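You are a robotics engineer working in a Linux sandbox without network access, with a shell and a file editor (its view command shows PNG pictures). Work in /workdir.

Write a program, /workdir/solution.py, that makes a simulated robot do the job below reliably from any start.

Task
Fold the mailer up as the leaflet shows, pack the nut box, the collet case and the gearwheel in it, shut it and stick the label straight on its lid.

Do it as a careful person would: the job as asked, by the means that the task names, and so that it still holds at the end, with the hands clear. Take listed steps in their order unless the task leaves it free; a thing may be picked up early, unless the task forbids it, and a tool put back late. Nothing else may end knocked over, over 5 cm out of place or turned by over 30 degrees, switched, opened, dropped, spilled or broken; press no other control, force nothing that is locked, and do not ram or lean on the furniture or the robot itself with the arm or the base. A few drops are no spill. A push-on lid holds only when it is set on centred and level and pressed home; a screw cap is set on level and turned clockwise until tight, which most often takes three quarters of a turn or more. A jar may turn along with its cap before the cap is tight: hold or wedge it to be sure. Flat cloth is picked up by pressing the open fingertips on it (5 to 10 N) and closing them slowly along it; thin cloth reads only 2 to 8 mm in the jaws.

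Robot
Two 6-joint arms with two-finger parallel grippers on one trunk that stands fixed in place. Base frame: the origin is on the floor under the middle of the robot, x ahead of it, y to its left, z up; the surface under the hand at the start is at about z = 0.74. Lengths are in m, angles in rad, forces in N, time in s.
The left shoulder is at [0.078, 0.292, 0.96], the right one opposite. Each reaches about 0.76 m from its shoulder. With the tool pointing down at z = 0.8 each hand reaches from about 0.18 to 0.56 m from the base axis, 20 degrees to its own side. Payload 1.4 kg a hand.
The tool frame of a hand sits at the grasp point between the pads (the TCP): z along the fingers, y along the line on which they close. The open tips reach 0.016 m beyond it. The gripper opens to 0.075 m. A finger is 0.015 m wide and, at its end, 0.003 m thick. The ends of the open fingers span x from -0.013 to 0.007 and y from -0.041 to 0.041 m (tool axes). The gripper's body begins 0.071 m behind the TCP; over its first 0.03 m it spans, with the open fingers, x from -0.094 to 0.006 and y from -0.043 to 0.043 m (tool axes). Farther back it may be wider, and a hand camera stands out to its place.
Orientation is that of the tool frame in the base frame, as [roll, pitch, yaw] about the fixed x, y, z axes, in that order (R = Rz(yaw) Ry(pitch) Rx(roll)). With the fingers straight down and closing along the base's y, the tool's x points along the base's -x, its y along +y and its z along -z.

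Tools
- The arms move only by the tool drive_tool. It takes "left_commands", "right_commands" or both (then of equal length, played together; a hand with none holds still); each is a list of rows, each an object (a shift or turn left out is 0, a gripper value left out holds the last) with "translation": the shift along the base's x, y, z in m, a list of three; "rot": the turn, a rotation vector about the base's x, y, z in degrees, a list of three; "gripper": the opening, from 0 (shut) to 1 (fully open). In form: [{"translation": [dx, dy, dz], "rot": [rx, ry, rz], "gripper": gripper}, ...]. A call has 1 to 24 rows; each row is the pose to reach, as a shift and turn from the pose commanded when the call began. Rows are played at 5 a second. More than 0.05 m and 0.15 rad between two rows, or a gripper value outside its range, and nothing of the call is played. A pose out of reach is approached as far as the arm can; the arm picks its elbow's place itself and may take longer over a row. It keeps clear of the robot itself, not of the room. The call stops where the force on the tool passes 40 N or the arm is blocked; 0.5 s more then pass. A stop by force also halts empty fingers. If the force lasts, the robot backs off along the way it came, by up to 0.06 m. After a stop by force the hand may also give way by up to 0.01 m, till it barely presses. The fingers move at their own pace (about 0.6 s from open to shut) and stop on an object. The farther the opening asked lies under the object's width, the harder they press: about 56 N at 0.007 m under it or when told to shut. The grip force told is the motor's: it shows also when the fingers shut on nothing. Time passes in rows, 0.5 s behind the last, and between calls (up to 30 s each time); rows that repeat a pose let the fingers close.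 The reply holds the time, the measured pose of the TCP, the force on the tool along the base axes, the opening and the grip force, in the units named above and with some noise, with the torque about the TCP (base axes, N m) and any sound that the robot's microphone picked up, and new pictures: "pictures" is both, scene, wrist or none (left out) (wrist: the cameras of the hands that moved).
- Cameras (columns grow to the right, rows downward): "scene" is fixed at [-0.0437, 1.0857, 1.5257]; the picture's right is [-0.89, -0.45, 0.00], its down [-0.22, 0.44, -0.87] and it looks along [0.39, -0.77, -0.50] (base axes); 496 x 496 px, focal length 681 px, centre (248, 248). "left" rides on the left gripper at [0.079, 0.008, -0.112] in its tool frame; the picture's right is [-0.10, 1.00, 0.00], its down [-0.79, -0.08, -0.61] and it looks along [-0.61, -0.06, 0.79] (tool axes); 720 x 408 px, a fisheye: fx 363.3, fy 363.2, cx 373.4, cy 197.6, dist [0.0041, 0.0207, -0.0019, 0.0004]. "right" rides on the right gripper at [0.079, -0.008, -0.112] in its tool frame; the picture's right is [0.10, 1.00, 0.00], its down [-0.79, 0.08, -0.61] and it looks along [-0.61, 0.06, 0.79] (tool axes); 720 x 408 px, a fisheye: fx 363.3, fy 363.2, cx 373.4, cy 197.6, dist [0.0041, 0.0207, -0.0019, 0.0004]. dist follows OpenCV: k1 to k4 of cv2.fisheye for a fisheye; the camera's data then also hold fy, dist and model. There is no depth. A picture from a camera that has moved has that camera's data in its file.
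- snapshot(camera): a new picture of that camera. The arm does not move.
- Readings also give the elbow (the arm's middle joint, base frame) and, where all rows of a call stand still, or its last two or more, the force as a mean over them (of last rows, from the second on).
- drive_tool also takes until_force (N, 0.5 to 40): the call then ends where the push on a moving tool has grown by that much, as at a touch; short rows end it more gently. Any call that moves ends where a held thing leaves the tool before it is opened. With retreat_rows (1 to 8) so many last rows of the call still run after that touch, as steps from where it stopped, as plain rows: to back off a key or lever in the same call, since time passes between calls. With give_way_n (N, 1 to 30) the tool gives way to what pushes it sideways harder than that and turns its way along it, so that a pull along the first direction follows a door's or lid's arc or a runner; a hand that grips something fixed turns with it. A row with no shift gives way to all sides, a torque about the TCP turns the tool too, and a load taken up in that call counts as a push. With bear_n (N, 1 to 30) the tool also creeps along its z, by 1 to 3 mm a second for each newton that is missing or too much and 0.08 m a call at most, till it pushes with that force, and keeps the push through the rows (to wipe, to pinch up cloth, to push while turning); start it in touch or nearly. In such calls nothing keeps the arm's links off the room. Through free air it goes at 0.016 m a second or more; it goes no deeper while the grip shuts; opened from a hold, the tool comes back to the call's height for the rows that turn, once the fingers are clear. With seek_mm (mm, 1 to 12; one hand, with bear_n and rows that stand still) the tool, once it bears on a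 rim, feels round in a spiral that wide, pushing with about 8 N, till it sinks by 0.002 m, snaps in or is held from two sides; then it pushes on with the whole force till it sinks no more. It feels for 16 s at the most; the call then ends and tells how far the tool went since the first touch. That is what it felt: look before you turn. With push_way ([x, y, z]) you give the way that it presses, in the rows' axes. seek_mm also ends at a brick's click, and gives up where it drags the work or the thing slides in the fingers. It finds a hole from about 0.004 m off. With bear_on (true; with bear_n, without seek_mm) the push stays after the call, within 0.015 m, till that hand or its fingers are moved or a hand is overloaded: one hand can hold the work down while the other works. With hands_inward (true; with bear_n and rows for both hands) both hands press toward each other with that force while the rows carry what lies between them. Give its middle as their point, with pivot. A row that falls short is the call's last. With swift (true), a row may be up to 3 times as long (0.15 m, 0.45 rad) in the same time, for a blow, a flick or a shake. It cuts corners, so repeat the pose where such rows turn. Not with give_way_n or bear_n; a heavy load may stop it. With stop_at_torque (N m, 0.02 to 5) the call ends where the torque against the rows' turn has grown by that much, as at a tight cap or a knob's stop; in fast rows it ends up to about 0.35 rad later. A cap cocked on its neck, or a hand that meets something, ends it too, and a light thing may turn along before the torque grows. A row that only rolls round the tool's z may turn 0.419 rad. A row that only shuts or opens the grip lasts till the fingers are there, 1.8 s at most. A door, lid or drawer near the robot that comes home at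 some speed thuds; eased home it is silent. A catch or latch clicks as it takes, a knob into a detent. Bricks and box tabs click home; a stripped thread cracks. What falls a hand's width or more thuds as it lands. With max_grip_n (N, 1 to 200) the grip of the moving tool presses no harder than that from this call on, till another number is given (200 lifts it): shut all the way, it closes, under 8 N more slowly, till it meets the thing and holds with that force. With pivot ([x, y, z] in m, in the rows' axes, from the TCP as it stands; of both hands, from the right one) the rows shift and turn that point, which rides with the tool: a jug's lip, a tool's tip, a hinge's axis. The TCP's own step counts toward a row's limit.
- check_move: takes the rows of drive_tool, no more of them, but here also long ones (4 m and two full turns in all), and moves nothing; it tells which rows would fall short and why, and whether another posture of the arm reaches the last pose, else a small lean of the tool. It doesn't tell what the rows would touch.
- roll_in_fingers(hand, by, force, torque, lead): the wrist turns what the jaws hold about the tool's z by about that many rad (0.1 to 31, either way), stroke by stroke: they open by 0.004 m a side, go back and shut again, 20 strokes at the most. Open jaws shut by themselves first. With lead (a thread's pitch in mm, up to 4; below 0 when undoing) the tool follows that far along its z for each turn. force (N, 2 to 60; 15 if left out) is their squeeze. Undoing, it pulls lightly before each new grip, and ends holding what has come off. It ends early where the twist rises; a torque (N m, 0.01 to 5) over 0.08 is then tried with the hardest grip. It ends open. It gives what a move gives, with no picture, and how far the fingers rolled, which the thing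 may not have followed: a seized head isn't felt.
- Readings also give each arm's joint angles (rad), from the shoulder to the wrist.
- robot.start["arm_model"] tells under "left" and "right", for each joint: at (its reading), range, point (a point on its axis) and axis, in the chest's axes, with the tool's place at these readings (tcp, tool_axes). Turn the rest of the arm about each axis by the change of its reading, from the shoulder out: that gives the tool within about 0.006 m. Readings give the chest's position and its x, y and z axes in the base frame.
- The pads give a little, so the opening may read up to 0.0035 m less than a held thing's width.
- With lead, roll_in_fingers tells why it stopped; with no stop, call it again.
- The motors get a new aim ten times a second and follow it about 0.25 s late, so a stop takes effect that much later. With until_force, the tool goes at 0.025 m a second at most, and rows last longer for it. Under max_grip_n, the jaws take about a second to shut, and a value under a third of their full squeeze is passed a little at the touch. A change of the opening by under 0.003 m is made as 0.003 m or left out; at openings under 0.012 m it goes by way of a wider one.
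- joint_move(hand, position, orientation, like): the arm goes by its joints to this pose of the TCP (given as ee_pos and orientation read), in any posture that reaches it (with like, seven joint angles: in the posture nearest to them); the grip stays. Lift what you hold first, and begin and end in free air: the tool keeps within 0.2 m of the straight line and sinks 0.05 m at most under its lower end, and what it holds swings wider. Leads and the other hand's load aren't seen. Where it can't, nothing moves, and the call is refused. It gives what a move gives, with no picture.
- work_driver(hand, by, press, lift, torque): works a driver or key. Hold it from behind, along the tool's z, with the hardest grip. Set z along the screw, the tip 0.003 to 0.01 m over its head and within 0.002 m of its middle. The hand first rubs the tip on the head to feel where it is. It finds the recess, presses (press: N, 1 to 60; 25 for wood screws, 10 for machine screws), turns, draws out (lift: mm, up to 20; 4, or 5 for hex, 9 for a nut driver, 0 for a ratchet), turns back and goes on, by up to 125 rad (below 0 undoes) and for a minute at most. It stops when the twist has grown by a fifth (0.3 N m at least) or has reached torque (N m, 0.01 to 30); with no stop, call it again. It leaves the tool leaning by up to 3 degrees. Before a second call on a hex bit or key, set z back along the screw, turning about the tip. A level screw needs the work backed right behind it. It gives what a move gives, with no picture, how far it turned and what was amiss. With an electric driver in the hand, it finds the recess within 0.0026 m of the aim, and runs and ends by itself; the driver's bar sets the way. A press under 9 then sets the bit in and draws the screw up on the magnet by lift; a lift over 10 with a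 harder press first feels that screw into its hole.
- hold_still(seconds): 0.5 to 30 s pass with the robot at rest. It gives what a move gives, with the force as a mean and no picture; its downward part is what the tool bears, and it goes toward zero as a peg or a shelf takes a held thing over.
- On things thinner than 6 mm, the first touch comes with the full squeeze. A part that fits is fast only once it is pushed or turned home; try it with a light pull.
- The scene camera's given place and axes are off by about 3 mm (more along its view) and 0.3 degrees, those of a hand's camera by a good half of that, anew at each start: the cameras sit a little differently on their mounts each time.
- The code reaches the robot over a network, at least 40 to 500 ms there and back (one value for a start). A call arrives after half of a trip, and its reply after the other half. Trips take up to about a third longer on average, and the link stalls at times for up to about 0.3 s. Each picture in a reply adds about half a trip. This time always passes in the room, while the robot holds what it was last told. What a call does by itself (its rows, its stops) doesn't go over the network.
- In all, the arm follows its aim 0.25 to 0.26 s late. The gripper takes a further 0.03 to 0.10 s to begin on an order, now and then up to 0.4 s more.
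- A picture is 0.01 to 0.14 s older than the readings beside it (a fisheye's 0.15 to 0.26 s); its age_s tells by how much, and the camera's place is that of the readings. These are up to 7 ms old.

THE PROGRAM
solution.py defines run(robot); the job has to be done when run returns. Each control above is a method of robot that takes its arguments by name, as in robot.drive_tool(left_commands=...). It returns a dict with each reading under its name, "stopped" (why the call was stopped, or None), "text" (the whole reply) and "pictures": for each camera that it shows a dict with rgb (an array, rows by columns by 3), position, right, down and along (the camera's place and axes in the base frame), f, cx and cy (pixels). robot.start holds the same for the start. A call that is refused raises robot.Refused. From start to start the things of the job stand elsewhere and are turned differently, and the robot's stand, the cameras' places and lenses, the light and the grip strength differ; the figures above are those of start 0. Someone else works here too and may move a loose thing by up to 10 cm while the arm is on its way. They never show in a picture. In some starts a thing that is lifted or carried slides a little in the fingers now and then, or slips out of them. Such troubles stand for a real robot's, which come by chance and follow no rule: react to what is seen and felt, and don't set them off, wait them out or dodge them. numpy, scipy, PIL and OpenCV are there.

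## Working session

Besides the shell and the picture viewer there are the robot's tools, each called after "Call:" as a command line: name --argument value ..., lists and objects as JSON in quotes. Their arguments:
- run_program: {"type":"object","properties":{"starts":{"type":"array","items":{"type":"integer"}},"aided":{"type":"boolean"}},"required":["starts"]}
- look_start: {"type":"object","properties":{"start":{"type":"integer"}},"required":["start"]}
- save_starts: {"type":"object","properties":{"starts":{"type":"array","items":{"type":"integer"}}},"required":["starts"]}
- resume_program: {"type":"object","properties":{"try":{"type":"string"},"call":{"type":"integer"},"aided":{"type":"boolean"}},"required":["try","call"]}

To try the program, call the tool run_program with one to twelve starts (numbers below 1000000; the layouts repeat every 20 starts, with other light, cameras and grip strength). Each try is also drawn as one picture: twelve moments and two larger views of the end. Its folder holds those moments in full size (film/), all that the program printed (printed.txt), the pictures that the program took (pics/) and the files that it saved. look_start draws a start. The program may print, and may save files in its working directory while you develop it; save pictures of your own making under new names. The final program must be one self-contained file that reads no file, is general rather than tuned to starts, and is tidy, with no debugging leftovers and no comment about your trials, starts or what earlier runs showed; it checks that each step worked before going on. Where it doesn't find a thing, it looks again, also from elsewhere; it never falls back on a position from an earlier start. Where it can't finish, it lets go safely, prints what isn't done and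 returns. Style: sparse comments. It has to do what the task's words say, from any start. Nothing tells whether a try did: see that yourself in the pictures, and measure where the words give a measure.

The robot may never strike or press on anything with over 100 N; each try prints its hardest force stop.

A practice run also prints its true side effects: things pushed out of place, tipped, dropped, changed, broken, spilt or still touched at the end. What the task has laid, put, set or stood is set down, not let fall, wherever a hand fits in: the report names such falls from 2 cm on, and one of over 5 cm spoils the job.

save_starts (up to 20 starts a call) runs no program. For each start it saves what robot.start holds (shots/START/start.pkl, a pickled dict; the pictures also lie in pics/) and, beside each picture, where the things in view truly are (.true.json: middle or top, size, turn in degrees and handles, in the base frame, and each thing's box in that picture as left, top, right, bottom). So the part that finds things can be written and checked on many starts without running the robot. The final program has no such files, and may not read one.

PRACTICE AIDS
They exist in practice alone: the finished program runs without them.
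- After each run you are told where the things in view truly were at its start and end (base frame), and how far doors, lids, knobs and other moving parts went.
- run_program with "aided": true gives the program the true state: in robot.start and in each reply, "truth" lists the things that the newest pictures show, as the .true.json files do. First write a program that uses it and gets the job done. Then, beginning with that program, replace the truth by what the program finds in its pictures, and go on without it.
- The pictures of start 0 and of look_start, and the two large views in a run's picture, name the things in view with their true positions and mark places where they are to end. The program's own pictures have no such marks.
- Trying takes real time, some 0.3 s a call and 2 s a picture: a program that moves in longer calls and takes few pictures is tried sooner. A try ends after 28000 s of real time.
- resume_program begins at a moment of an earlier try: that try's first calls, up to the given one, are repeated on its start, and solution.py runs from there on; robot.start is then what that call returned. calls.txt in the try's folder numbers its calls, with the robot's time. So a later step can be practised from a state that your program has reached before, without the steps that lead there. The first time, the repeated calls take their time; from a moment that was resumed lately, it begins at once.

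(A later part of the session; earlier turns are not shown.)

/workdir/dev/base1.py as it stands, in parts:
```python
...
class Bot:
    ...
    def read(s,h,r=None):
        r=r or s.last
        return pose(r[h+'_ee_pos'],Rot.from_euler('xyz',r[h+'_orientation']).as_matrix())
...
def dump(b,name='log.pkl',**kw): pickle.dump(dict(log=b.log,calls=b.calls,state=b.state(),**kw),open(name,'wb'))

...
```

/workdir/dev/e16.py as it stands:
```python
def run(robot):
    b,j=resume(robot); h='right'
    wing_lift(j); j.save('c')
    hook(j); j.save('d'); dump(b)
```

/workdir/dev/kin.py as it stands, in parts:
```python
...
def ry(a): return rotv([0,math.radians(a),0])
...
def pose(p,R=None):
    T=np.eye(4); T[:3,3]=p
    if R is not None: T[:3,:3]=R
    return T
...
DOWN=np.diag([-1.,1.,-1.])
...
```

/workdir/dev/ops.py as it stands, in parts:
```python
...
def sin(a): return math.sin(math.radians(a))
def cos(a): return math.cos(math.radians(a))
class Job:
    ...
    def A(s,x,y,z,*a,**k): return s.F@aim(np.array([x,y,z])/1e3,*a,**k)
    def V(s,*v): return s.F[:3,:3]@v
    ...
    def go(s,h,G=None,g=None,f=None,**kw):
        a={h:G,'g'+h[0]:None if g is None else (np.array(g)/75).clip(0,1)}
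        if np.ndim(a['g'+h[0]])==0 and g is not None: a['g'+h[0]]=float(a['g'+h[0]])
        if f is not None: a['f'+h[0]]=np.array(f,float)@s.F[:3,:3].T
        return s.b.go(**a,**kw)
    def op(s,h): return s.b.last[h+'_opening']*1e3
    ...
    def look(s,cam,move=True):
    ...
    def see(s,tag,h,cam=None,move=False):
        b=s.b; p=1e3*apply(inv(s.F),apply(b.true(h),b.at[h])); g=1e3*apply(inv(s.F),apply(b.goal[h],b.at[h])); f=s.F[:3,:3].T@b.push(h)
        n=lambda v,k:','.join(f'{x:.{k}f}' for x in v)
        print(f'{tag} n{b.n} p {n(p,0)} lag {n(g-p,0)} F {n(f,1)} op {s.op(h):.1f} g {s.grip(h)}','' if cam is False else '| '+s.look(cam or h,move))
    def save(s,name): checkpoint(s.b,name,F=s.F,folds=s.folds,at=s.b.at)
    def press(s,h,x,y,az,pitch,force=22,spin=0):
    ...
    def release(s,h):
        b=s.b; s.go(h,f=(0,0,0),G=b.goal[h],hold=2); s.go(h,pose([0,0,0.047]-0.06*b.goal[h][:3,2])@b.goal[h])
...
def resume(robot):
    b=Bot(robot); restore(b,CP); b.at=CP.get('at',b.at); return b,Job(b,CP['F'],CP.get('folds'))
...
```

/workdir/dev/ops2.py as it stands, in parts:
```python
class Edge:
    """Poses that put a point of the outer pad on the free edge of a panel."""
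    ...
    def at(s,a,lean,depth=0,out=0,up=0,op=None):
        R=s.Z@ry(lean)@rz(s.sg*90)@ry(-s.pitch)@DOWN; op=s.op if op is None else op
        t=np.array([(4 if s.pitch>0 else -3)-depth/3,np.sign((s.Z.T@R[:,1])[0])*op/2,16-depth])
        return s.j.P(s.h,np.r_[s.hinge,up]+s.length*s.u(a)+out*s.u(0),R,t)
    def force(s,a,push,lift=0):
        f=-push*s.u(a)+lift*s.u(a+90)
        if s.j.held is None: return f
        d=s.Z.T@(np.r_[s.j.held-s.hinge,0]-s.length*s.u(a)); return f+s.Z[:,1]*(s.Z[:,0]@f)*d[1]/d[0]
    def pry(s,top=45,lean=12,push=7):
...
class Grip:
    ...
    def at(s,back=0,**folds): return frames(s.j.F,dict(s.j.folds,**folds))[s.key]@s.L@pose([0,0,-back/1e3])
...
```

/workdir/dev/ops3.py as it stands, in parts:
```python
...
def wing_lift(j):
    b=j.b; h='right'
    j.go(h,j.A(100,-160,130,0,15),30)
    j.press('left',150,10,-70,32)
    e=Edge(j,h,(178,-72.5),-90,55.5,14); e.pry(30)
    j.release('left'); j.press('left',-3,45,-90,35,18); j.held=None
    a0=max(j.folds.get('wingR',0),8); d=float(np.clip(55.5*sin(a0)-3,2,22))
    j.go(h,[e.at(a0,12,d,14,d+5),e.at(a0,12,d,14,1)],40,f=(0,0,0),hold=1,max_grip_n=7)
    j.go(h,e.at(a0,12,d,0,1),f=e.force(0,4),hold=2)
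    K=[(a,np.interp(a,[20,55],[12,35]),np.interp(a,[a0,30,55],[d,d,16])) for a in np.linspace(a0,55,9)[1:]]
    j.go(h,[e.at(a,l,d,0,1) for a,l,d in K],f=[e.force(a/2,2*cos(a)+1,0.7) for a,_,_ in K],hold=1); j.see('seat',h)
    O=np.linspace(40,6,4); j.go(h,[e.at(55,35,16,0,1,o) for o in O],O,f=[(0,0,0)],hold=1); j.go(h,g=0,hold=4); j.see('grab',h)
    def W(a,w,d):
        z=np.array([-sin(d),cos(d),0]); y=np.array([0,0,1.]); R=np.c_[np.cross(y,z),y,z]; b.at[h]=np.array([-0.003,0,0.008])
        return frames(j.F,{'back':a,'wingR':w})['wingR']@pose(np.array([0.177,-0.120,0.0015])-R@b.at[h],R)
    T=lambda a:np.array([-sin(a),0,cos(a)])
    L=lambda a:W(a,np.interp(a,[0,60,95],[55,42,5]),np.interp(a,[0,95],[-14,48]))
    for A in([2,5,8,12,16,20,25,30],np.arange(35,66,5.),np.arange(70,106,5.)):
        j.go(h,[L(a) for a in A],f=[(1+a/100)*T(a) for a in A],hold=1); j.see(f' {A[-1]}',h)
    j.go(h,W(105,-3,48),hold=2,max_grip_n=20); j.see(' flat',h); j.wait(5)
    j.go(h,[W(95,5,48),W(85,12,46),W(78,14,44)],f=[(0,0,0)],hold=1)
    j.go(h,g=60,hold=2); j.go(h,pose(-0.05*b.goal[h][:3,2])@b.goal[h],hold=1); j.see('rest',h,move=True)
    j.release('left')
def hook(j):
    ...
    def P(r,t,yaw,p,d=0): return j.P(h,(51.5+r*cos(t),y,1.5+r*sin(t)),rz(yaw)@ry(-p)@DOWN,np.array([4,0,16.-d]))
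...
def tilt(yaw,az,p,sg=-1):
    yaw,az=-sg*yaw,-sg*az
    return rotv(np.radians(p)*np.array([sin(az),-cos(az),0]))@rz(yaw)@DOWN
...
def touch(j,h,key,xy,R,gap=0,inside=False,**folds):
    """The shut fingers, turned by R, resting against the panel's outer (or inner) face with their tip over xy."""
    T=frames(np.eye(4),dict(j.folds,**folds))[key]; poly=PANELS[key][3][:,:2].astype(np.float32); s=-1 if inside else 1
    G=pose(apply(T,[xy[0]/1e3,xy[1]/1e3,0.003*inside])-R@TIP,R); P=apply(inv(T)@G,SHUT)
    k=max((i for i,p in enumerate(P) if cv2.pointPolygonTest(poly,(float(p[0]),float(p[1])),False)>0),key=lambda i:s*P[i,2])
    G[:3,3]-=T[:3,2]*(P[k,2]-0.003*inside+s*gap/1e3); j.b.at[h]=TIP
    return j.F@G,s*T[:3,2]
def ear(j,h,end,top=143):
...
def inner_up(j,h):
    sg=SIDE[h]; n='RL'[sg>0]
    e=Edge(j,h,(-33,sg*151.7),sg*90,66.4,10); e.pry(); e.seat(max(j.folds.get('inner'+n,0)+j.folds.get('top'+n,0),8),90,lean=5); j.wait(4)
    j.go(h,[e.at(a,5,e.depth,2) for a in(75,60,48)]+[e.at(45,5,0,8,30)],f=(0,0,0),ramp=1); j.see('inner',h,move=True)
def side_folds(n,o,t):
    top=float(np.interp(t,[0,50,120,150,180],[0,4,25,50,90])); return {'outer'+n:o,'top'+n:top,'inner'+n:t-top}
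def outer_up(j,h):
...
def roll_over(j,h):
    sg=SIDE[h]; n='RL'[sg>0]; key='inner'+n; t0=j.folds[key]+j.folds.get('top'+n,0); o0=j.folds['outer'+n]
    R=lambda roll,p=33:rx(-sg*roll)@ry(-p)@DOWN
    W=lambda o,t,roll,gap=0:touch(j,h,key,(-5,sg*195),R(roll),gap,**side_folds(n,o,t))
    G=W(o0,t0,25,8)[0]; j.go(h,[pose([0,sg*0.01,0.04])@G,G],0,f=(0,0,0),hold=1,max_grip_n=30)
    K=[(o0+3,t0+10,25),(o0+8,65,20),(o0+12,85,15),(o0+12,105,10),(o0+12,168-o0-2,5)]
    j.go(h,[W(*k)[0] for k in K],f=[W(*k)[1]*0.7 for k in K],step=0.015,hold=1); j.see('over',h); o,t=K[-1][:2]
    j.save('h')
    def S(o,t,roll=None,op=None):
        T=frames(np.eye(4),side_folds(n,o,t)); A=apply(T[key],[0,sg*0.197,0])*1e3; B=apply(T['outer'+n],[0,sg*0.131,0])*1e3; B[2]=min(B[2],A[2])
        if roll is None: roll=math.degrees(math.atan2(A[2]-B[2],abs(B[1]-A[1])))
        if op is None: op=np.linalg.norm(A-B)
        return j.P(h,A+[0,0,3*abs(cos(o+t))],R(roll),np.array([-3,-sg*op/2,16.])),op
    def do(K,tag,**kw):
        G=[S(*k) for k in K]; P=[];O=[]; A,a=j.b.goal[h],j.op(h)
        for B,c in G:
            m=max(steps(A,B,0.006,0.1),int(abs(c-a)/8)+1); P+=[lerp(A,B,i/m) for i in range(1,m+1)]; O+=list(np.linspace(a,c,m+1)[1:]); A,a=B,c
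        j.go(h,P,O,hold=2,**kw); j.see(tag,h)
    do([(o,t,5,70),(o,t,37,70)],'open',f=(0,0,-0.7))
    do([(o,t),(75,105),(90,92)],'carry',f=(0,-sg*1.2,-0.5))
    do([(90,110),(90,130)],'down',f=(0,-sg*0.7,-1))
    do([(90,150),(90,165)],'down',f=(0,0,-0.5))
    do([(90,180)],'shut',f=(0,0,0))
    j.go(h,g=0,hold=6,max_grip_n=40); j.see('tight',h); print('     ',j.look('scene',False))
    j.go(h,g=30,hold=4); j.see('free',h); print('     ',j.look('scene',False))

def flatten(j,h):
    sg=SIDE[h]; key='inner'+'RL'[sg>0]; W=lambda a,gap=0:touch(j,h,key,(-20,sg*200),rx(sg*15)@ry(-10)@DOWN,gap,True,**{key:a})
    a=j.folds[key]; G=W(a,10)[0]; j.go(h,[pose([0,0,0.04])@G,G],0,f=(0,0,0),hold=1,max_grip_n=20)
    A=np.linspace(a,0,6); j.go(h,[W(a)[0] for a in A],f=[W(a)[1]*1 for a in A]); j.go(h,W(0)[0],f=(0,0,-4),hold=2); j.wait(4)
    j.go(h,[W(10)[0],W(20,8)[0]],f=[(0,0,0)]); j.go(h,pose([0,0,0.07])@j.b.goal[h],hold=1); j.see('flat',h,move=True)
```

Call:
resume_program --try "060_start9" --call 79 --aided true

```text
start 9: the program crashed; ended at 215 s after 44 calls; force stops 0; side effects: spares box left inner is still touched; picture: runs/061_start9/film.png
truly, at the start (base frame, m): mailer middle [0.38, -0.086, 0.741], turned -84.0 degrees; nut box middle [0.446, 0.284, 0.748], turned 22.0 degrees; mailer inside top [0.384, -0.085, 0.743], turned -84.0 degrees; collet case middle [0.367, 0.377, 0.748], turned -94.0 degrees; gearwheel middle [0.304, 0.219, 0.748], turned -131.0 degrees; label middle [0.56, -0.28, 0.806], turned -90.0 degrees; mailer left inner wall middle [0.36, 0.1, 0.741], turned to -0.0 degrees (shut 90.0, open 0.0); mailer front wall middle [0.296, -0.095, 0.741], turned to 0.0 degrees (shut 90.0, open 0.0); mailer left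 wall top middle [0.364, 0.065, 0.741], turned to -0.0 degrees (shut 90.0, open 0.0); mailer left front ear middle [0.287, 0.007, 0.741], turned to -0.0 degrees (shut 90.0, open 0.0); mailer left outer wall middle [0.367, 0.03, 0.741], turned to -0.0 degrees (shut 90.0, open 0.0); mailer right front ear middle [0.308, -0.197, 0.741], turned to -0.0 degrees (shut 90.0, open 0.0); mailer left back ear middle [0.451, 0.025, 0.741], turned to 0.0 degrees (shut 90.0, open 0.0); mailer right outer wall middle [0.392, -0.201, 0.741], turned to -0.0 degrees (shut 90.0, open 0.0); mailer back wall middle [0.463, -0.077, 0.741], turned to -0.0 degrees (shut 90.0, open 0.0); leaflet middle [0.634, 0.293, 0.873], turned -91.0 degrees
truly, at the end (base frame, m): mailer middle [0.355, -0.043, 0.742], turned -90.0 degrees; nut box middle [0.446, 0.284, 0.748], turned 22.0 degrees; mailer inside top [0.359, -0.043, 0.743], turned -90.0 degrees; collet case middle [0.367, 0.377, 0.748], turned -94.0 degrees; gearwheel middle [0.304, 0.219, 0.748], turned -131.0 degrees; label middle [0.56, -0.28, 0.806], turned -90.0 degrees; mailer left inner wall middle [0.354, 0.143, 0.741], turned to 0.0 degrees (shut 90.0, open 0.0); mailer left wall top middle [0.354, 0.108, 0.741], turned to -0.0 degrees (shut 90.0, open 0.0); mailer left outer wall middle [0.354, 0.073, 0.741], turned to -0.0 degrees (shut 90.0, open 0.0); mailer left front ear middle [0.297, 0.058, 0.772], turned to -9.3 degrees (shut 90.0, open 0.0); mailer left back ear middle [0.437, 0.06, 0.742], turned to 1.4 degrees (shut 90.0, open 0.0); mailer right inner wall middle [0.357, -0.229, 0.752], turned to 19.9 degrees (shut 90.0, open 0.0); mailer right wall top middle [0.356, -0.195, 0.742], turned to -1.2 degrees (shut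 90.0, open 0.0); mailer right back ear middle [0.439, -0.145, 0.742], turned to 0.0 degrees (shut 90.0, open 0.0); mailer right outer wall middle [0.356, -0.159, 0.742], turned to 0.1 degrees (shut 90.0, open 0.0); mailer right front ear middle [0.299, -0.146, 0.772], turned to -9.3 degrees (shut 90.0, open 0.0)
truly, parts that move: mailer left inner wall turns from 90 (shut) to 0 (open) degrees: -0 at the start, -0 to -0 on the way, 0 at the end; mailer front wall turns from 90 (shut) to 0 (open) degrees: 0 at the start, 0 to 144.6 on the way, 86 at the end; mailer left wall top turns from 90 (shut) to 0 (open) degrees: -0 at the start, -0 to -0 on the way, -0 at the end; mailer left front ear turns from 90 (shut) to 0 (open) degrees: -0 at the start, -22.6 to 2 on the way, -9.3 at the end; mailer left outer wall turns from 90 (shut) to 0 (open) degrees: -0 at the start, -0 to 4.9 on the way, -0 at the end; mailer right front ear turns from 90 (shut) to 0 (open) degrees: -0 at the start, -22.6 to -0 on the way, -9.3 at the end; mailer left back ear turns from 90 (shut) to 0 (open) degrees: 0 at the start, 0 to 4.5 on the way, 1.4 at the end; mailer right outer wall turns from 90 (shut) to 0 (open) degrees: -0 at the start, -0.7 to 0.1 on the way, 0.1 at the end
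ct n87 p 172,-124,-2 lag 6,-4,2 F -1.0,6.4,-5.5 op 40.5 g 2.4 
top n88 p 172,-120,20 lag 6,-1,8 F -1.4,6.3,0.3 op 40.6 g 2.9 | M [0.355, -0.043, 0.742] 0 0 wingR 22
rest n92 p 178,-140,15 lag -0,0,-1 F 0.1,0.2,-0.3 op 39.9 g 0.1 | M [0.355, -0.043, 0.742] 0 0 wingR 7
hold [0.3, 0.5, 20.4] n98 p -7,51,7 lag 4,-6,2 F 0.7,-1.1,-19.5 op 0.0 g 28.5 
seat n101 p 174,-94,45 lag 4,-10,2 F 0.0,-0.2,0.9 op 39.9 g 0.0 | M [0.355, -0.043, 0.741] 0 0 front 86 feL -9 wingR 7
grab n104 p 178,-104,46 lag 0,0,-0 F -0.0,0.1,0.0 op 0.0 g 31.4 | M [0.355, -0.043, 0.741] 0 0 front 86 feL -9 wingR 7
 30 n106 p 140,-101,96 lag 2,-2,-1 F -0.1,-0.4,0.7 op 0.0 g 30.4 | M [0.355, -0.043, 0.741] 0 0 front 86 feL -9 wingR 7
 65.0 n108 p 71,-109,123 lag 8,-2,4 F -0.6,-1.0,1.4 op 0.0 g 30.6 | M [0.355, -0.043, 0.741] 0 0 front 86 feL -9
 105.0 n110 p -0,-121,114 lag 15,1,7 F 0.6,0.6,-1.0 op 0.0 g 30.7 | M [0.355, -0.043, 0.741] 0 0 front 86 feL -9 feR -9 innerR 20
 flat n112 p 6,-121,116 lag 16,1,7 F -0.2,0.2,-0.2 op 0.0 g 31.2 | M [0.355, -0.043, 0.741] 0 0 front 86 feL -9 feR -9 innerR 20
rest n117 p 63,-154,158 lag 2,1,4 F 0.1,-0.6,1.5 op 60.2 g 0.1 | M [0.355, -0.043, 0.741] 0 0 front 86 feL -9 innerR 20
CHECKPOINT c 120
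hold [0.8, 0.7, 19.2] n123 p -4,192,6 lag 4,-4,3 F 0.4,-0.3,-20.0 op 0.0 g 28.6 
Traceback (most recent call last):
  File "solution.py", line 555, in run
    hook(j); j.save('d'); dump(b)
    ~~~~^^^
  File "solution.py", line 473, in hook
    j.go(h,[P(245,a+20,20,30),P(245,a+5,20,30)],0,max_grip_n=20); j.go(h,P(240,a,20,np.interp(a,[40,75],[34,22]),28),hold=1)
    ~~~~^^^^^^^^^^^^^^^^^^^^^^^^^^^^^^^^^^^^^^^^^^^^^^^^^^^^^^^^
  File "solution.py", line 286, in go
    return s.b.go(**a,**kw)
           ~~~~~~^^^^^^^^^^
  File "solution.py", line 188, in go
    return s.path(P,g,**kw)
           ~~~~~~^^^^^^^^^^
  File "solution.py", line 196, in path
    T[h],q[h]=s.tocmd(h,P[h][k],q[h],s.f[h]); s.goal[h]=P[h][k]
              ~~~~~~~^^^^^^^^^^^^^^^^^^^^^^^
  File "solution.py", line 173, in tocmd
    if e>8e-3: raise RuntimeError(f'unreachable {h} {G[:3,3]} {e:.3f} {q}')
               ^^^^^^^^^^^^^^^^^^^^^^^^^^^^^^^^^^^^^^^^^^^^^^^^^^^^^^^^^^^^
RuntimeError: unreachable right [ 0.6325 -0.0396  0.8412] 0.023 [0.433  1.2307 0.511  0.8737 1.6126 0.0726]
```

```bash
cd /workdir/dev; python3 - <<'E'
s=open('ops3.py').read()
s=s.replace("""e.pry(30)
    j.release('left'); j.press('left',-3,45,-90,35,18); j.held=None
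    a0=max(j.folds.get('wingR',0),8); d=float(np.clip(55.5*sin(a0)-3,2,22))
    j.go(h,[e.at(a0,12,d,14,d+5),e.at(a0,12,d,14,1)],40,f=(0,0,0),hold=1,max_grip_n=7)
    j.go(h,e.at(a0,12,d,0,1),f=e.force(0,4),hold=2)
""","""e.pry(35)
    a0=max(j.folds.get('wingR',0),6); d=55.5*sin(a0)+1.5
    j.go(h,e.at(a0,12,d,10),40,f=(0,0,-3),hold=1,max_grip_n=7)
    j.go(h,e.at(a0,12,d),f=e.force(0,5)+[0,0,-2],hold=2)
""").replace("[e.at(a,l,d,0,1) for a,l,d in K],f=[e.force(a/2,2*cos(a)+1,0.7) for a,_,_ in K]","[e.at(a,l,d) for a,l,d in K],f=[e.force(a/2,np.interp(a,[10,40],[5,2]),0.7) for a,_,_ in K]")
s=s.replace("""j.see('grab',h)
    def W(a,w,d):""","""j.see('grab',h); assert j.op(h)>1
    j.release('left'); j.press('left',-3,45,-90,35,18)
    def W(a,w,d):""")
open('ops3.py','w').write(s)
E
./mk ../runs/060_start9/cp_b.pkl e16.py
```

```text
(no output)
```

Call:
resume_program --try "060_start9" --call 79 --aided true

```text
start 9: the program crashed; ended at 216 s after 44 calls; force stops 0; side effects: spares box left inner is still touched; picture: runs/062_start9/film.png
truly, at the start (base frame, m): mailer middle [0.38, -0.086, 0.741], turned -84.0 degrees; nut box middle [0.446, 0.284, 0.748], turned 22.0 degrees; mailer inside top [0.384, -0.085, 0.743], turned -84.0 degrees; collet case middle [0.367, 0.377, 0.748], turned -94.0 degrees; gearwheel middle [0.304, 0.219, 0.748], turned -131.0 degrees; label middle [0.56, -0.28, 0.806], turned -90.0 degrees; mailer left inner wall middle [0.36, 0.1, 0.741], turned to -0.0 degrees (shut 90.0, open 0.0); mailer front wall middle [0.296, -0.095, 0.741], turned to 0.0 degrees (shut 90.0, open 0.0); mailer left wall top middle [0.364, 0.065, 0.741], turned to -0.0 degrees (shut 90.0, open 0.0); mailer left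 front ear middle [0.287, 0.007, 0.741], turned to -0.0 degrees (shut 90.0, open 0.0); mailer left outer wall middle [0.367, 0.03, 0.741], turned to -0.0 degrees (shut 90.0, open 0.0); mailer right front ear middle [0.308, -0.197, 0.741], turned to -0.0 degrees (shut 90.0, open 0.0); mailer left back ear middle [0.451, 0.025, 0.741], turned to 0.0 degrees (shut 90.0, open 0.0); mailer right outer wall middle [0.392, -0.201, 0.741], turned to -0.0 degrees (shut 90.0, open 0.0); mailer back wall middle [0.463, -0.077, 0.741], turned to -0.0 degrees (shut 90.0, open 0.0); leaflet middle [0.634, 0.293, 0.873], turned -91.0 degrees
truly, at the end (base frame, m): mailer middle [0.358, -0.043, 0.758], turned -90.0 degrees; nut box middle [0.446, 0.284, 0.748], turned 22.0 degrees; mailer inside top [0.362, -0.043, 0.758], turned -90.0 degrees; collet case middle [0.367, 0.377, 0.748], turned -94.0 degrees; gearwheel middle [0.304, 0.219, 0.748], turned -131.0 degrees; label middle [0.56, -0.28, 0.806], turned -90.0 degrees; mailer left inner wall middle [0.357, 0.144, 0.758], turned to -0.1 degrees (shut 90.0, open 0.0); mailer left wall top middle [0.357, 0.109, 0.758], turned to -0.4 degrees (shut 90.0, open 0.0); mailer left outer wall middle [0.357, 0.073, 0.758], turned to -0.0 degrees (shut 90.0, open 0.0); mailer left front ear middle [0.313, 0.059, 0.806], turned to -9.3 degrees (shut 90.0, open 0.0); mailer left back ear middle [0.437, 0.06, 0.747], turned to 1.4 degrees (shut 90.0, open 0.0); mailer right inner wall middle [0.362, -0.228, 0.768], turned to 19.9 degrees (shut 90.0, open 0.0); mailer right front ear middle [0.314, -0.146, 0.805], turned to -9.3 degrees (shut 90.0, open 0.0); mailer right wall top middle [0.359, -0.195, 0.758], turned to -1.2 degrees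 (shut 90.0, open 0.0); mailer right outer wall middle [0.359, -0.159, 0.758], turned to 0.1 degrees (shut 90.0, open 0.0); mailer right back ear middle [0.438, -0.145, 0.746], turned to 0.0 degrees (shut 90.0, open 0.0)
truly, parts that move: mailer left inner wall turns from 90 (shut) to 0 (open) degrees: -0 at the start, -0.1 to -0 on the way, -0.1 at the end; mailer front wall turns from 90 (shut) to 0 (open) degrees: 0 at the start, 0 to 86 on the way, 85.8 at the end; mailer left wall top turns from 90 (shut) to 0 (open) degrees: -0 at the start, -0.4 to -0 on the way, -0.4 at the end; mailer left front ear turns from 90 (shut) to 0 (open) degrees: -0 at the start, -9.3 to -0 on the way, -9.3 at the end; mailer left outer wall turns from 90 (shut) to 0 (open) degrees: -0 at the start, -0 to 0.1 on the way, -0 at the end; mailer right front ear turns from 90 (shut) to 0 (open) degrees: -0 at the start, -9.3 to -0 on the way, -9.3 at the end; mailer left back ear turns from 90 (shut) to 0 (open) degrees: 0 at the start, 0 to 1.4 on the way, 1.4 at the end; mailer right outer wall turns from 90 (shut) to 0 (open) degrees: -0 at the start, -0 to 0.1 on the way, 0.1 at the end
ag 5,1,5 F -0.2,2.0,0.7 op 40.1 g 0.9 | M [0.355, -0.043, 0.742] 0 0 wingR 53
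grab n99 p 176,-107,43 lag 2,2,4 F -0.2,0.2,0.8 op 2.7 g 8.9 | M [0.355, -0.043, 0.742] 0 0 wingR 55
hold [0.5, 0.2, 19.7] n105 p -7,48,7 lag 4,-3,2 F 0.5,-0.5,-18.5 op 0.0 g 29.3 
 30 n106 p 146,-106,91 lag -4,2,4 F -2.0,-0.8,3.0 op 2.7 g 7.6 | M [0.355, -0.043, 0.741] 0 0 back 25 front 86 feL -9 lid 5 wingR 50
 65.0 n108 p 82,-113,126 lag -3,2,1 F -2.2,-0.2,1.4 op 2.7 g 9.1 | M [0.355, -0.043, 0.741] 0 0 back 60 front 86 feL -9 lid 5 wingR 39
  TEXT 110 ['the left forearm leant on something, up to 4 N', 'stopped in row 14 (right hand): the held thing left the tool; the commanded pose is now the measured one']
  STOP stopped in row 14 (right hand): the held thing left the tool; the commanded pose is now the measured one
 105.0 n110 p 1,-121,114 lag 0,0,0 F 0.0,0.0,0.0 op 0.0 g 0.0 | M [0.355, -0.043, 0.742] 0 0 back 27 front 86 feL -9 feR -9 innerR 20
 flat n112 p 21,-120,123 lag 0,0,0 F -0.2,0.0,0.2 op 0.0 g 0.1 | M [0.355, -0.043, 0.742] 0 1 back 27 front 86 feL -9 feR -9
rest n117 p 63,-154,158 lag 2,0,5 F -0.1,-0.8,1.8 op 60.4 g 0.1 | M [0.355, -0.043, 0.742] 0 0 back 26 front 86 feL -9 wingR 30
CHECKPOINT c 120
hold [0.0, 0.5, 0.1] n123 p 4,169,24 lag -4,19,-15 F 1.8,0.1,-24.8 op 0.0 g 28.8 
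Traceback (most recent call last):
  File "solution.py", line 555, in run
    hook(j); j.save('d'); dump(b)
    ~~~~^^^
  File "solution.py", line 473, in hook
    j.go(h,[P(245,a+20,20,30),P(245,a+5,20,30)],0,max_grip_n=20); j.go(h,P(240,a,20,np.interp(a,[40,75],[34,22]),28),hold=1)
    ~~~~^^^^^^^^^^^^^^^^^^^^^^^^^^^^^^^^^^^^^^^^^^^^^^^^^^^^^^^^
  File "solution.py", line 286, in go
    return s.b.go(**a,**kw)
           ~~~~~~^^^^^^^^^^
  File "solution.py", line 188, in go
    return s.path(P,g,**kw)
           ~~~~~~^^^^^^^^^^
  File "solution.py", line 196, in path
    T[h],q[h]=s.tocmd(h,P[h][k],q[h],s.f[h]); s.goal[h]=P[h][k]
              ~~~~~~~^^^^^^^^^^^^^^^^^^^^^^^
  File "solution.py", line 173, in tocmd
    if e>8e-3: raise RuntimeError(f'unreachable {h} {G[:3,3]} {e:.3f} {q}')
               ^^^^^^^^^^^^^^^^^^^^^^^^^^^^^^^^^^^^^^^^^^^^^^^^^^^^^^^^^^^^
RuntimeError: unreachable right [ 0.5854 -0.0396  0.9172] 0.009 [0.4694 1.1912 0.262  1.1672 1.6308 0.1043]
```

```bash
cd /workdir/dev; python3 - <<'E'
s=open('ops3.py').read()
s=s.replace("[d,d,16]","[d,d,20]").replace("e.at(55,35,16,0,1,o)","e.at(55,35,20,0,1,o)").replace("[0.177,-0.120,0.0015]","[0.177,-0.116,0.0015]")
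s=s.replace("np.interp(a,[0,60,95],[55,42,5]),np.interp(a,[0,95],[-14,48])","np.interp(a,[0,55,88],[55,42,8]),np.interp(a,[0,88],[-14,44])").replace("np.arange(70,106,5.)","np.arange(68,89,4.)")
s=s.replace("W(105,-3,48)","W(88,-3,44)").replace("[W(95,5,48),W(85,12,46),W(78,14,44)]","[W(80,5,44),W(72,12,44),W(66,16,42)]")
open('ops3.py','w').write(s)
E
cat > e16.py <<'E'
def run(robot):
    b,j=resume(robot); h='right'
    wing_lift(j); j.save('c'); assert j.folds['back']>33
    hook(j); j.save('d'); dump(b); assert j.folds['back']>75
    j.go(h,[j.A(100,-150,250,0,15),j.F@pose([0.04,-0.2,0.13],tilt(45,90,38,-1))])
    j.release('left'); j.press('left',-8,55,-90,38,20); j.save('d2')
    ear(j,h,'back'); j.save('e')
    j.go(h,[j.F@pose([-0.0,-0.19,0.14],tilt(20,70,35,-1)),j.F@pose([-0.02,-0.19,0.13],tilt(85,80,25,-1))])
    ear(j,h,'front'); j.save('f'); dump(b)
E
./mk ../runs/060_start9/cp_b.pkl e16.py
```

```text
(no output)
```

Call:
resume_program --try "060_start9" --call 79 --aided true

```text
start 9: the program ran to its end; ended at 301 s after 92 calls; force stops 0; side effects: spares box is still touched; picture: runs/063_start9/film.png
truly, at the start (base frame, m): mailer middle [0.38, -0.086, 0.741], turned -84.0 degrees; nut box middle [0.446, 0.284, 0.748], turned 22.0 degrees; mailer inside top [0.384, -0.085, 0.743], turned -84.0 degrees; collet case middle [0.367, 0.377, 0.748], turned -94.0 degrees; gearwheel middle [0.304, 0.219, 0.748], turned -131.0 degrees; label middle [0.56, -0.28, 0.806], turned -90.0 degrees; mailer left inner wall middle [0.36, 0.1, 0.741], turned to -0.0 degrees (shut 90.0, open 0.0); mailer front wall middle [0.296, -0.095, 0.741], turned to 0.0 degrees (shut 90.0, open 0.0); mailer left wall top middle [0.364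, 0.065, 0.741], turned to -0.0 degrees (shut 90.0, open 0.0); mailer left front ear middle [0.287, 0.007, 0.741], turned to -0.0 degrees (shut 90.0, open 0.0); mailer left outer wall middle [0.367, 0.03, 0.741], turned to -0.0 degrees (shut 90.0, open 0.0); mailer right front ear middle [0.308, -0.197, 0.741], turned to -0.0 degrees (shut 90.0, open 0.0); mailer left back ear middle [0.451, 0.025, 0.741], turned to 0.0 degrees (shut 90.0, open 0.0); mailer right outer wall middle [0.392, -0.201, 0.741], turned to -0.0 degrees (shut 90.0, open 0.0); mailer back wall middle [0.463, -0.077, 0.741], turned to -0.0 degrees (shut 90.0, open 0.0); leaflet middle [0.634, 0.293, 0.873], turned -91.0 degrees
truly, at the end (base frame, m): mailer middle [0.353, -0.044, 0.741], turned -91.0 degrees; nut box middle [0.446, 0.284, 0.748], turned 22.0 degrees; mailer inside top [0.357, -0.044, 0.743], turned -91.0 degrees; collet case middle [0.367, 0.377, 0.748], turned -94.0 degrees; gearwheel middle [0.304, 0.219, 0.748], turned -131.0 degrees; label middle [0.56, -0.28, 0.806], turned -90.0 degrees; mailer left outer wall middle [0.355, 0.072, 0.742], turned to 0.0 degrees (shut 90.0, open 0.0); mailer left front ear middle [0.294, 0.06, 0.771], turned to -9.3 degrees (shut 90.0, open 0.0); mailer left back ear middle [0.416, 0.058, 0.771], turned to -0.6 degrees (shut 90.0, open 0.0); mailer left wall top middle [0.355, 0.108, 0.742], turned to -0.1 degrees (shut 90.0, open 0.0); mailer right front ear middle [0.317, -0.127, 0.776], turned to 80.1 degrees (shut 90.0, open 0.0); mailer right inner wall middle [0.351, -0.229, 0.752], turned to 19.9 degrees (shut 90.0, open 0.0); mailer front wall middle [0.296, -0.043, 0.773], turned to 80.2 degrees (shut 90.0, open 0.0); mailer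 right wall top middle [0.351, -0.195, 0.742], turned to -1.2 degrees (shut 90.0, open 0.0); mailer right outer wall middle [0.352, -0.16, 0.742], turned to 0.1 degrees (shut 90.0, open 0.0); mailer back wall middle [0.415, -0.044, 0.772], turned to 71.4 degrees (shut 90.0, open 0.0)
truly, parts that move: mailer left inner wall turns from 90 (shut) to 0 (open) degrees: -0 at the start, -0 to 0.1 on the way, 0.1 at the end; mailer front wall turns from 90 (shut) to 0 (open) degrees: 0 at the start, 0 to 91.5 on the way, 80.2 at the end; mailer left wall top turns from 90 (shut) to 0 (open) degrees: -0 at the start, -0.1 to -0 on the way, -0.1 at the end; mailer left front ear turns from 90 (shut) to 0 (open) degrees: -0 at the start, -9.3 to -0 on the way, -9.3 at the end; mailer left outer wall turns from 90 (shut) to 0 (open) degrees: -0 at the start, -0 to 0.2 on the way, 0 at the end; mailer right front ear turns from 90 (shut) to 0 (open) degrees: -0 at the start, -9.3 to 136 on the way, 80.1 at the end; mailer left back ear turns from 90 (shut) to 0 (open) degrees: 0 at the start, -11.1 to 1.4 on the way, -0.6 at the end; mailer right outer wall turns from 90 (shut) to 0 (open) degrees: -0 at the start, -0 to 0.1 on the way, 0.1 at the end
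.0 op 0.0 g 28.8 
 up n126 p 13,3,215 lag 0,2,2 F -0.9,0.3,0.5 op 0.0 g 38.4 | M [0.353, -0.044, 0.742] -1 0 back 95 flap 3 feL -9 lid 9 wingR 22
   arc lag 2.3 f 5.6
   arc lag -0.2 f 5.5
 f 5.5 n130 p 1,4,41 lag 7,1,-6 F -2.6,0.4,-7.0 op 0.0 g 38.1 | M [0.353, -0.044, 0.741] -1 0 back 140 beL -8 beR -8 front 86 lid 2 wingR 22
rest n133 p 144,5,229 lag 1,-0,4 F -0.1,-0.1,1.0 op 0.0 g 38.6 | M [0.353, -0.044, 0.742] -1 0 back 82 feL -9 wingR 22
CHECKPOINT d 134
hold [0.4, 0.4, 20.5] n140 p -14,61,6 lag 6,-6,3 F 0.7,-1.1,-21.3 op 0.0 g 29.1 
CHECKPOINT d2 140
by n141 p 83,-115,14 lag -2,-0,-3 F 0.1,0.5,-1.2 op 0.0 g 38.5 | M [0.353, -0.044, 0.741] -1 0 back 82 front 86 feL -9 wingR 22
 30 n143 p 42,-117,14 lag -2,-1,1 F -1.1,-0.4,0.8 op 0.0 g 38.7 | M [0.353, -0.044, 0.741] -1 0 back 84 beR 31 front 86 feL -9 innerR 20
 60 n145 p 23,-108,16 lag -1,1,1 F -0.2,1.8,-0.4 op 0.0 g 38.6 | M [0.353, -0.044, 0.741] -1 0 beR 61 front 86 feL -9 feR -9 innerR 20
 90 n147 p 10,-84,22 lag 2,-3,-2 F 0.7,0.9,-0.2 op 0.0 g 38.8 | M [0.353, -0.044, 0.741] -1 0 beR 90 front 86 feL -9 feR -9 innerR 20
 143 n149 p 30,-51,30 lag -5,-0,-4 F 1.1,1.4,-0.7 op 0.0 g 38.7 | M [0.353, -0.044, 0.741] -1 0 back 72 beR 138 front 86 feL -9 feR -9 wingR 22
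held n151 p 30,-51,30 lag -5,-0,-4 F 1.0,1.3,-0.6 op 0.0 g 38.6 | M [0.353, -0.044, 0.741] -1 0 back 71 beR 138 front 86 feL -9 feR -9 wingR 22
rest n154 p 4,-144,74 lag 1,1,4 F -0.3,-1.1,1.3 op 0.0 g 38.6 | M [0.353, -0.044, 0.741] -1 0 beR 82 front 86 feL -9 feR -9 innerR 20
CHECKPOINT e 155
by n157 p -78,-115,11 lag -1,-0,1 F -0.8,-2.4,3.0 op 0.0 g 38.5 | M [0.353, -0.044, 0.741] -1 0 back 71 front 86 feL -9 feR -9 innerR 20
 30 n159 p -42,-117,14 lag 5,1,1 F 1.8,1.2,-1.4 op 0.0 g 38.8 | M [0.353, -0.044, 0.741] -1 0 beR 82 front 90 feL -9 feR 19 innerR 20
 60 n161 p -29,-107,14 lag 8,2,1 F 1.8,2.4,-1.6 op 0.0 g 38.7 | M [0.353, -0.044, 0.741] -1 0 beR 82 front 92 feL -9 feR 46 innerR 20
 90 n163 p -14,-86,17 lag 2,1,-0 F 0.5,2.1,-1.2 op 0.0 g 38.3 | M [0.353, -0.044, 0.741] -1 0 beR 82 front 87 feL -9 feR 86 innerR 20
 143 n165 p -25,-56,17 lag 6,0,2 F -0.6,0.9,-0.2 op 0.0 g 38.9 | M [0.353, -0.044, 0.741] -1 0 back 71 beR 82 front 80 feL -9 feR 136
held n167 p -26,-56,17 lag 6,0,1 F -0.6,0.9,-0.2 op 0.0 g 38.3 | M [0.353, -0.044, 0.741] -1 0 back 71 beR 82 front 80 feL -9 feR 136
rest n170 p -24,-141,78 lag 1,-1,3 F -0.6,-1.7,2.8 op 0.0 g 39.0 | M [0.353, -0.044, 0.741] -1 0 back 71 front 80 feL -9 feR 80 innerR 20
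CHECKPOINT f 171
```

```bash
cd /workdir/dev; ./pr | cut -c1-190 | head -32
```

```text
/workdir/runs/063_start9/
hold [-0.5, -0.2, 22.4] n83 p 144,18,3 lag 6,-8,5 F 0.7,-0.6,-22.5 op 0.0 g 28.6 
contact n87 p 172,-124,-3 lag 6,-4,3 F -1.1,6.5,-5.2 op 40.5 g 2.4 
top n88 p 172,-118,25 lag 6,-0,7 F -1.2,6.4,-0.7 op 40.5 g 2.6 | M [0.355, -0.043, 0.742] 0 0 wingR 29
rest n92 p 178,-139,18 lag -0,-0,-1 F 0.2,0.2,-0.5 op 39.9 g 0.0 | M [0.355, -0.043, 0.742] 0 0 wingR 11
seat n96 p 174,-105,41 lag 4,1,5 F -0.1,2.3,0.7 op 40.1 g 1.3 | M [0.355, -0.043, 0.742] 0 0 wingR 52
grab n99 p 176,-107,44 lag 2,3,3 F 0.2,0.6,0.5 op 2.7 g 7.2 | M [0.355, -0.043, 0.742] 0 0 wingR 56
hold [0.4, 0.2, 19.9] n105 p -6,49,7 lag 3,-4,2 F 0.5,-0.7,-18.8 op 0.0 g 29.3 
 30 n106 p 148,-103,87 lag -4,2,5 F -2.2,-1.0,3.2 op 2.7 g 7.1 | M [0.355, -0.043, 0.741] 0 0 back 24 front 86 feL -9 lid 6 wingR 50
 65.0 n108 p 87,-112,122 lag -3,3,3 F -2.2,-0.1,1.6 op 2.7 g 7.4 | M [0.355, -0.043, 0.741] 0 0 back 60 front 86 feL -9 lid 6 wingR 34
 88.0 n110 p 53,-118,126 lag -3,2,1 F -2.2,-0.1,0.1 op 6.1 g 8.8 | M [0.355, -0.044, 0.741] 0 0 back 77 front 86 feL -9 lid 7 wingR 23
 flat n112 p 60,-121,125 lag -2,6,2 F -2.2,1.0,-0.1 op 5.4 g 16.1 | M [0.354, -0.044, 0.742] 0 0 back 77 front 86 feL -9 wingR 11
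rest n117 p 95,-152,154 lag 1,2,2 F 0.1,0.4,0.5 op 59.8 g 0.2 | M [0.353, -0.044, 0.741] -1 0 back 38 front 86 feL -9 wingR 22
CHECKPOINT c 120
hold [0.0, 0.1, 18.6] n123 p -4,192,6 lag 4,-4,3 F 0.4,-0.3,-20.0 op 0.0 g 28.8 
 up n126 p 13,3,215 lag 0,2,2 F -0.9,0.3,0.5 op 0.0 g 38.4 | M [0.353, -0.044, 0.742] -1 0 back 95 flap 3 feL -9 lid 9 wingR 22
 arc lag 2.3 f 5.6
 arc lag -0.2 f 5.5
 f 5.5 n130 p 1,4,41 lag 7,1,-6 F -2.6,0.4,-7.0 op 0.0 g 38.1 | M [0.353, -0.044, 0.741] -1 0 back 140 beL -8 beR -8 front 86 lid 2 wingR 22
rest n133 p 144,5,229 lag 1,-0,4 F -0.1,-0.1,1.0 op 0.0 g 38.6 | M [0.353, -0.044, 0.742] -1 0 back 82 feL -9 wingR 22
CHECKPOINT d 134
hold [0.4, 0.4, 20.5] n140 p -14,61,6 lag 6,-6,3 F 0.7,-1.1,-21.3 op 0.0 g 29.1 
CHECKPOINT d2 140
by n141 p 83,-115,14 lag -2,-0,-3 F 0.1,0.5,-1.2 op 0.0 g 38.5 | M [0.353, -0.044, 0.741] -1 0 back 82 front 86 feL -9 wingR 22
 30 n143 p 42,-117,14 lag -2,-1,1 F -1.1,-0.4,0.8 op 0.0 g 38.7 | M [0.353, -0.044, 0.741] -1 0 back 84 beR 31 front 86 feL -9 innerR 20
 60 n145 p 23,-108,16 lag -1,1,1 F -0.2,1.8,-0.4 op 0.0 g 38.6 | M [0.353, -0.044, 0.741] -1 0 beR 61 front 86 feL -9 feR -9 innerR 20
 90 n147 p 10,-84,22 lag 2,-3,-2 F 0.7,0.9,-0.2 op 0.0 g 38.8 | M [0.353, -0.044, 0.741] -1 0 beR 90 front 86 feL -9 feR -9 innerR 20
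 143 n149 p 30,-51,30 lag -5,-0,-4 F 1.1,1.4,-0.7 op 0.0 g 38.7 | M [0.353, -0.044, 0.741] -1 0 back 72 beR 138 front 86 feL -9 feR -9 wingR 22
held n151 p 30,-51,30 lag -5,-0,-4 F 1.0,1.3,-0.6 op 0.0 g 38.6 | M [0.353, -0.044, 0.741] -1 0 back 71 beR 138 front 86 feL -9 feR -9 wingR 22
rest n154 p 4,-144,74 lag 1,1,4 F -0.3,-1.1,1.3 op 0.0 g 38.6 | M [0.353, -0.044, 0.741] -1 0 beR 82 front 86 feL -9 feR -9 innerR 20
CHECKPOINT e 155
by n157 p -78,-115,11 lag -1,-0,1 F -0.8,-2.4,3.0 op 0.0 g 38.5 | M [0.353, -0.044, 0.741] -1 0 back 71 front 86 feL -9 feR -9 innerR 20
```

```bash
cd /workdir/dev
python3 - <<'E'
s=open('ops3.py').read()
s=s.replace("[W(80,5,44),W(72,12,44),W(66,16,42)]","[W(80,-3,44),W(72,0,44),W(66,3,42)]")
s=s.replace("e=Edge(j,h,(-33,sg*151.7),sg*90,66.4,10); e.pry(); e.seat","e=Edge(j,h,(-33,sg*151.7),sg*90,66.4,10)\n    if j.folds.get('inner'+n,0)<12: e.pry()\n    e.seat")
a=s.index("    do([(90,150),(90,165)]")
b=s.index("def flatten")
s=s[:a]+'''    do([(90,150)],'down',f=(0,0,-0.5))
    j.save('i')
    latch(j,h)
def latch(j,h):
    sg=SIDE[h]; W=lambda x,z,p=38:j.P(h,(x,sg*80.5,z),ry(-p)@DOWN,np.array([4,0,16.]))
    j.go(h,W(5,42,33),26,f=(0,0,0),hold=1,max_grip_n=15); j.see('a',h)
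    j.go(h,[W(15,26),W(24,16)],hold=2,step=0.005); j.see('b',h)
    j.go(h,g=0,hold=6); j.see('shut',h); print('     ',j.look('scene',False))
    j.go(h,g=14,hold=4); j.go(h,W(24,6),f=(0,0,-10),hold=4); j.see('press',h)
    j.go(h,g=0,hold=6); j.see('shut',h); print('     ',j.look('scene',False))
    j.go(h,g=30,hold=4); j.go(h,W(24,16),f=(0,0,0),hold=2); j.see('free',h)
def upright(j,h,end):
    sg=SIDE[h]; ex=1 if end=='back' else -1; R=tilt(45,90,50,sg) if ex>0 else tilt(100,87,40,sg)
    W=lambda a,gap=0,y=70:touch(j,h,end,(ex*(51.5+32),sg*y),R,gap,**{end:a}); a=j.folds[end]
    G=pose(j.V(0,sg*0.07,0.01))@W(a,12)[0]; j.go(h,[pose([0,0,0.07])@G,G,W(a,12)[0]],0,f=(0,0,0),hold=1); j.see('by',h,False)
    j.go(h,[W(a)[0],W(93)[0]],f=W(90)[1]*1.5,hold=3,step=0.006); j.see('up',h,'scene')
    j.go(h,[W(a,12)[0],G,pose([0,0,0.07])@G],f=[(0,0,0)],hold=1); j.see('rest',h,'scene')
'''+s[b:]
open('ops3.py','w').write(s)
E
cat > e16.py <<'E'
def run(robot):
    b,j=resume(robot); h='right'
    upright(j,h,'front')
    j.go(h,[j.F@pose([0.0,-0.2,0.13],tilt(70,90,45,-1))])
    upright(j,h,'back'); j.save('g')
    j.go(h,[j.A(20,-215,130,0,10)])
    inner_up(j,h); outer_up(j,h); j.folds['outerR']=max(j.folds.get('outerR',0),45); j.save('g2')
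    roll_over(j,h)
    j.save('j'); dump(b)
E
./mk ../runs/063_start9/cp_f.pkl e16.py
```

```text
(no output)
```

Call:
resume_program --try "063_start9" --call 171 --aided true

```text
start 9: the program ran to its end; ended at 386 s after 56 calls; force stops 0; side effects: spares box is still touched; picture: runs/064_start9/film.png
truly, at the start (base frame, m): mailer middle [0.38, -0.086, 0.741], turned -84.0 degrees; nut box middle [0.446, 0.284, 0.748], turned 22.0 degrees; mailer inside top [0.384, -0.085, 0.743], turned -84.0 degrees; collet case middle [0.367, 0.377, 0.748], turned -94.0 degrees; gearwheel middle [0.304, 0.219, 0.748], turned -131.0 degrees; label middle [0.56, -0.28, 0.806], turned -90.0 degrees; mailer left inner wall middle [0.36, 0.1, 0.741], turned to -0.0 degrees (shut 90.0, open 0.0); mailer front wall middle [0.296, -0.095, 0.741], turned to 0.0 degrees (shut 90.0, open 0.0); mailer left wall top middle [0.364, 0.065, 0.741], turned to -0.0 degrees (shut 90.0, open 0.0); mailer left front ear middle [0.287, 0.007, 0.741], turned to -0.0 degrees (shut 90.0, open 0.0); mailer left outer wall middle [0.367, 0.03, 0.741], turned to -0.0 degrees (shut 90.0, open 0.0); mailer right front ear middle [0.308, -0.197, 0.741], turned to -0.0 degrees (shut 90.0, open 0.0); mailer left back ear middle [0.451, 0.025, 0.741], turned to 0.0 degrees (shut 90.0, open 0.0); mailer right outer wall middle [0.392, -0.201, 0.741], turned to -0.0 degrees (shut 90.0, open 0.0); mailer back wall middle [0.463, -0.077, 0.741], turned to -0.0 degrees (shut 90.0, open 0.0); leaflet middle [0.634, 0.293, 0.873], turned -91.0 degrees
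truly, at the end (base frame, m): mailer middle [0.355, -0.043, 0.741], turned -90.0 degrees; nut box middle [0.446, 0.284, 0.748], turned 22.0 degrees; collet case middle [0.367, 0.377, 0.748], turned -94.0 degrees; gearwheel middle [0.304, 0.219, 0.748], turned -131.0 degrees; label middle [0.56, -0.28, 0.806], turned -90.0 degrees; mailer right back ear middle [0.393, -0.127, 0.777], turned to 81.5 degrees (shut 90.0, open 0.0); mailer right outer wall middle [0.356, -0.154, 0.759], turned to 32.9 degrees (shut 90.0, open 0.0); mailer left outer wall middle [0.355, 0.073, 0.742], turned to 0.6 degrees (shut 90.0, open 0.0); mailer right front ear middle [0.319, -0.132, 0.776], turned to 68.6 degrees (shut 90.0, open 0.0); mailer left front ear middle [0.294, 0.059, 0.771], turned to -9.3 degrees (shut 90.0, open 0.0); mailer right wall top middle [0.356, -0.184, 0.779], turned to 0.4 degrees (shut 90.0, open 0.0); mailer left back ear middle [0.414, 0.059, 0.772], turned to -0.6 degrees (shut 90.0, open 0.0); mailer left wall top middle [0.354, 0.108, 0.742], turned to -0.1 degrees (shut 90.0, open 0.0); mailer right inner wall middle [0.356, -0.198, 0.81], turned to 37.3 degrees (shut 90.0, open 0.0); mailer front wall middle [0.298, -0.044, 0.773], turned to 79.5 degrees (shut 90.0, open 0.0); mailer back wall middle [0.415, -0.043, 0.773], turned to 76.2 degrees (shut 90.0, open 0.0)
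truly, parts that move: mailer left inner wall turns from 90 (shut) to 0 (open) degrees: -0 at the start, -0 to 0.1 on the way, 0.1 at the end; mailer front wall turns from 90 (shut) to 0 (open) degrees: 0 at the start, 0 to 92.7 on the way, 79.5 at the end; mailer left wall top turns from 90 (shut) to 0 (open) degrees: -0 at the start, -0.1 to -0 on the way, -0.1 at the end; mailer left front ear turns from 90 (shut) to 0 (open) degrees: -0 at the start, -9.3 to -0 on the way, -9.3 at the end; mailer left outer wall turns from 90 (shut) to 0 (open) degrees: -0 at the start, -0 to 2.7 on the way, 0.6 at the end; mailer right front ear turns from 90 (shut) to 0 (open) degrees: -0 at the start, -9.3 to 136 on the way, 68.6 at the end; mailer left back ear turns from 90 (shut) to 0 (open) degrees: 0 at the start, -11.1 to 1.4 on the way, -0.6 at the end; mailer right outer wall turns from 90 (shut) to 0 (open) degrees: -0 at the start, -0 to 85.3 on the way, 32.9 at the end
.741] -1 0 back 81 front 86 feL -9 feR 80 innerR 40
  TEXT 191 ["right hand out of reach, approached as far as the arm can: row 7 (row 7: the arm would meet the robot's body; short by 0.009 m and 0.157 rad)"]
take n193 p -12,-182,33 lag -0,-4,-4 F 7.7,10.2,-2.0 op 2.4 g 31.4 
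up n194 p -13,-67,114 lag 1,-6,-2 F 4.7,3.7,-6.5 op 2.4 g 30.5 | M [0.353, -0.043, 0.745] -1 3 front 83 feL -9 feR 88 innerR 27 outerL 3 outerR 85 wingR 22
rest n199 p -29,-123,137 lag -1,-4,-3 F 3.3,4.4,-6.0 op 30.3 g 0.1 | M [0.353, -0.044, 0.741] -1 0 back 80 front 83 feL -9 innerR 38 wingR 22
CHECKPOINT g2 200
over n202 p -5,-31,81 lag -0,-2,-2 F 6.4,6.1,-9.7 op 0.0 g 2.9 | M [0.353, -0.044, 0.741] -1 0 back 80 beR 82 front 83 feL -9 feR 80 outerR 47
CHECKPOINT h 203
open n204 p -1,-25,76 lag 1,-6,3 F 6.8,12.5,-3.3 op 70.4 g 0.0 | M [0.353, -0.044, 0.741] -1 0 beR 82 front 83 feL -9 feR 86 innerR 37 outerR 40 wingR 22
carry n206 p -0,-30,79 lag 0,-10,-3 F 7.1,12.5,-7.7 op 52.4 g 0.2 | M [0.353, -0.044, 0.741] -1 0 beR 82 front 81 feL -9 feR 80 innerR 37 outerR 40
down n208 p -0,-39,51 lag 0,-8,-2 F 6.5,6.5,-10.7 op 37.2 g 0.1 | M [0.353, -0.044, 0.741] -1 0 back 80 beR 82 front 81 feL -9 feR 80 innerR 37 outerR 40
down n210 p 1,-50,40 lag -1,-6,-3 F 7.4,6.1,-12.5 op 29.2 g 0.0 | M [0.353, -0.044, 0.741] -1 0 back 80 beR 82 front 81 feL -9 feR 80 innerR 37 outerR 40
CHECKPOINT i 211
a n212 p 4,-77,45 lag 1,-4,-3 F 7.3,5.3,-12.2 op 26.4 g 0.0 | M [0.353, -0.044, 0.741] -1 0 beR 82 front 81 feL -9 feR 80 innerR 37 outerR 40 wingR 22
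b n214 p 23,-76,23 lag 1,-5,-7 F 11.9,5.4,-18.1 op 26.4 g 0.1 | M [0.353, -0.044, 0.741] -1 0 back 78 beR 84 front 81 feL -9 feR 80 innerR 37 outerR 40
shut n216 p 26,-74,24 lag -2,-6,-8 F 11.6,5.1,-17.3 op 3.9 g 14.4 | M [0.355, -0.043, 0.743] 0 1 back 78 beR 97 front 81 feL -9 feR 80 innerR 37 outerR 40
      M [0.355, -0.043, 0.743] 0 1 back 78 beR 97 front 81 feL -9 feR 80 innerR 37 outerR 40
press n220 p 22,-81,8 lag 2,1,-2 F 9.3,4.5,-24.3 op 13.9 g 0.1 | M [0.355, -0.043, 0.741] 0 0 back 78 beR 86 front 85 feL -9 feR 76 innerR 37 outerR 33
shut n222 p 24,-74,8 lag 0,-6,-2 F 8.8,4.0,-22.3 op 4.4 g 15.0 | M [0.355, -0.043, 0.741] 0 0 back 76 beR 99 front 86 feL -9 feR 90 innerR 37 outerR 36
      M [0.355, -0.043, 0.741] 0 0 back 76 beR 99 front 86 feL -9 feR 90 innerR 37 outerR 36
free n226 p 24,-78,20 lag -0,-2,-4 F 10.4,5.4,-15.2 op 30.4 g 0.0 | M [0.355, -0.043, 0.741] 0 0 back 76 beR 82 front 80 feL -9 feR 69 innerR 37 outerR 33
CHECKPOINT j 227
```

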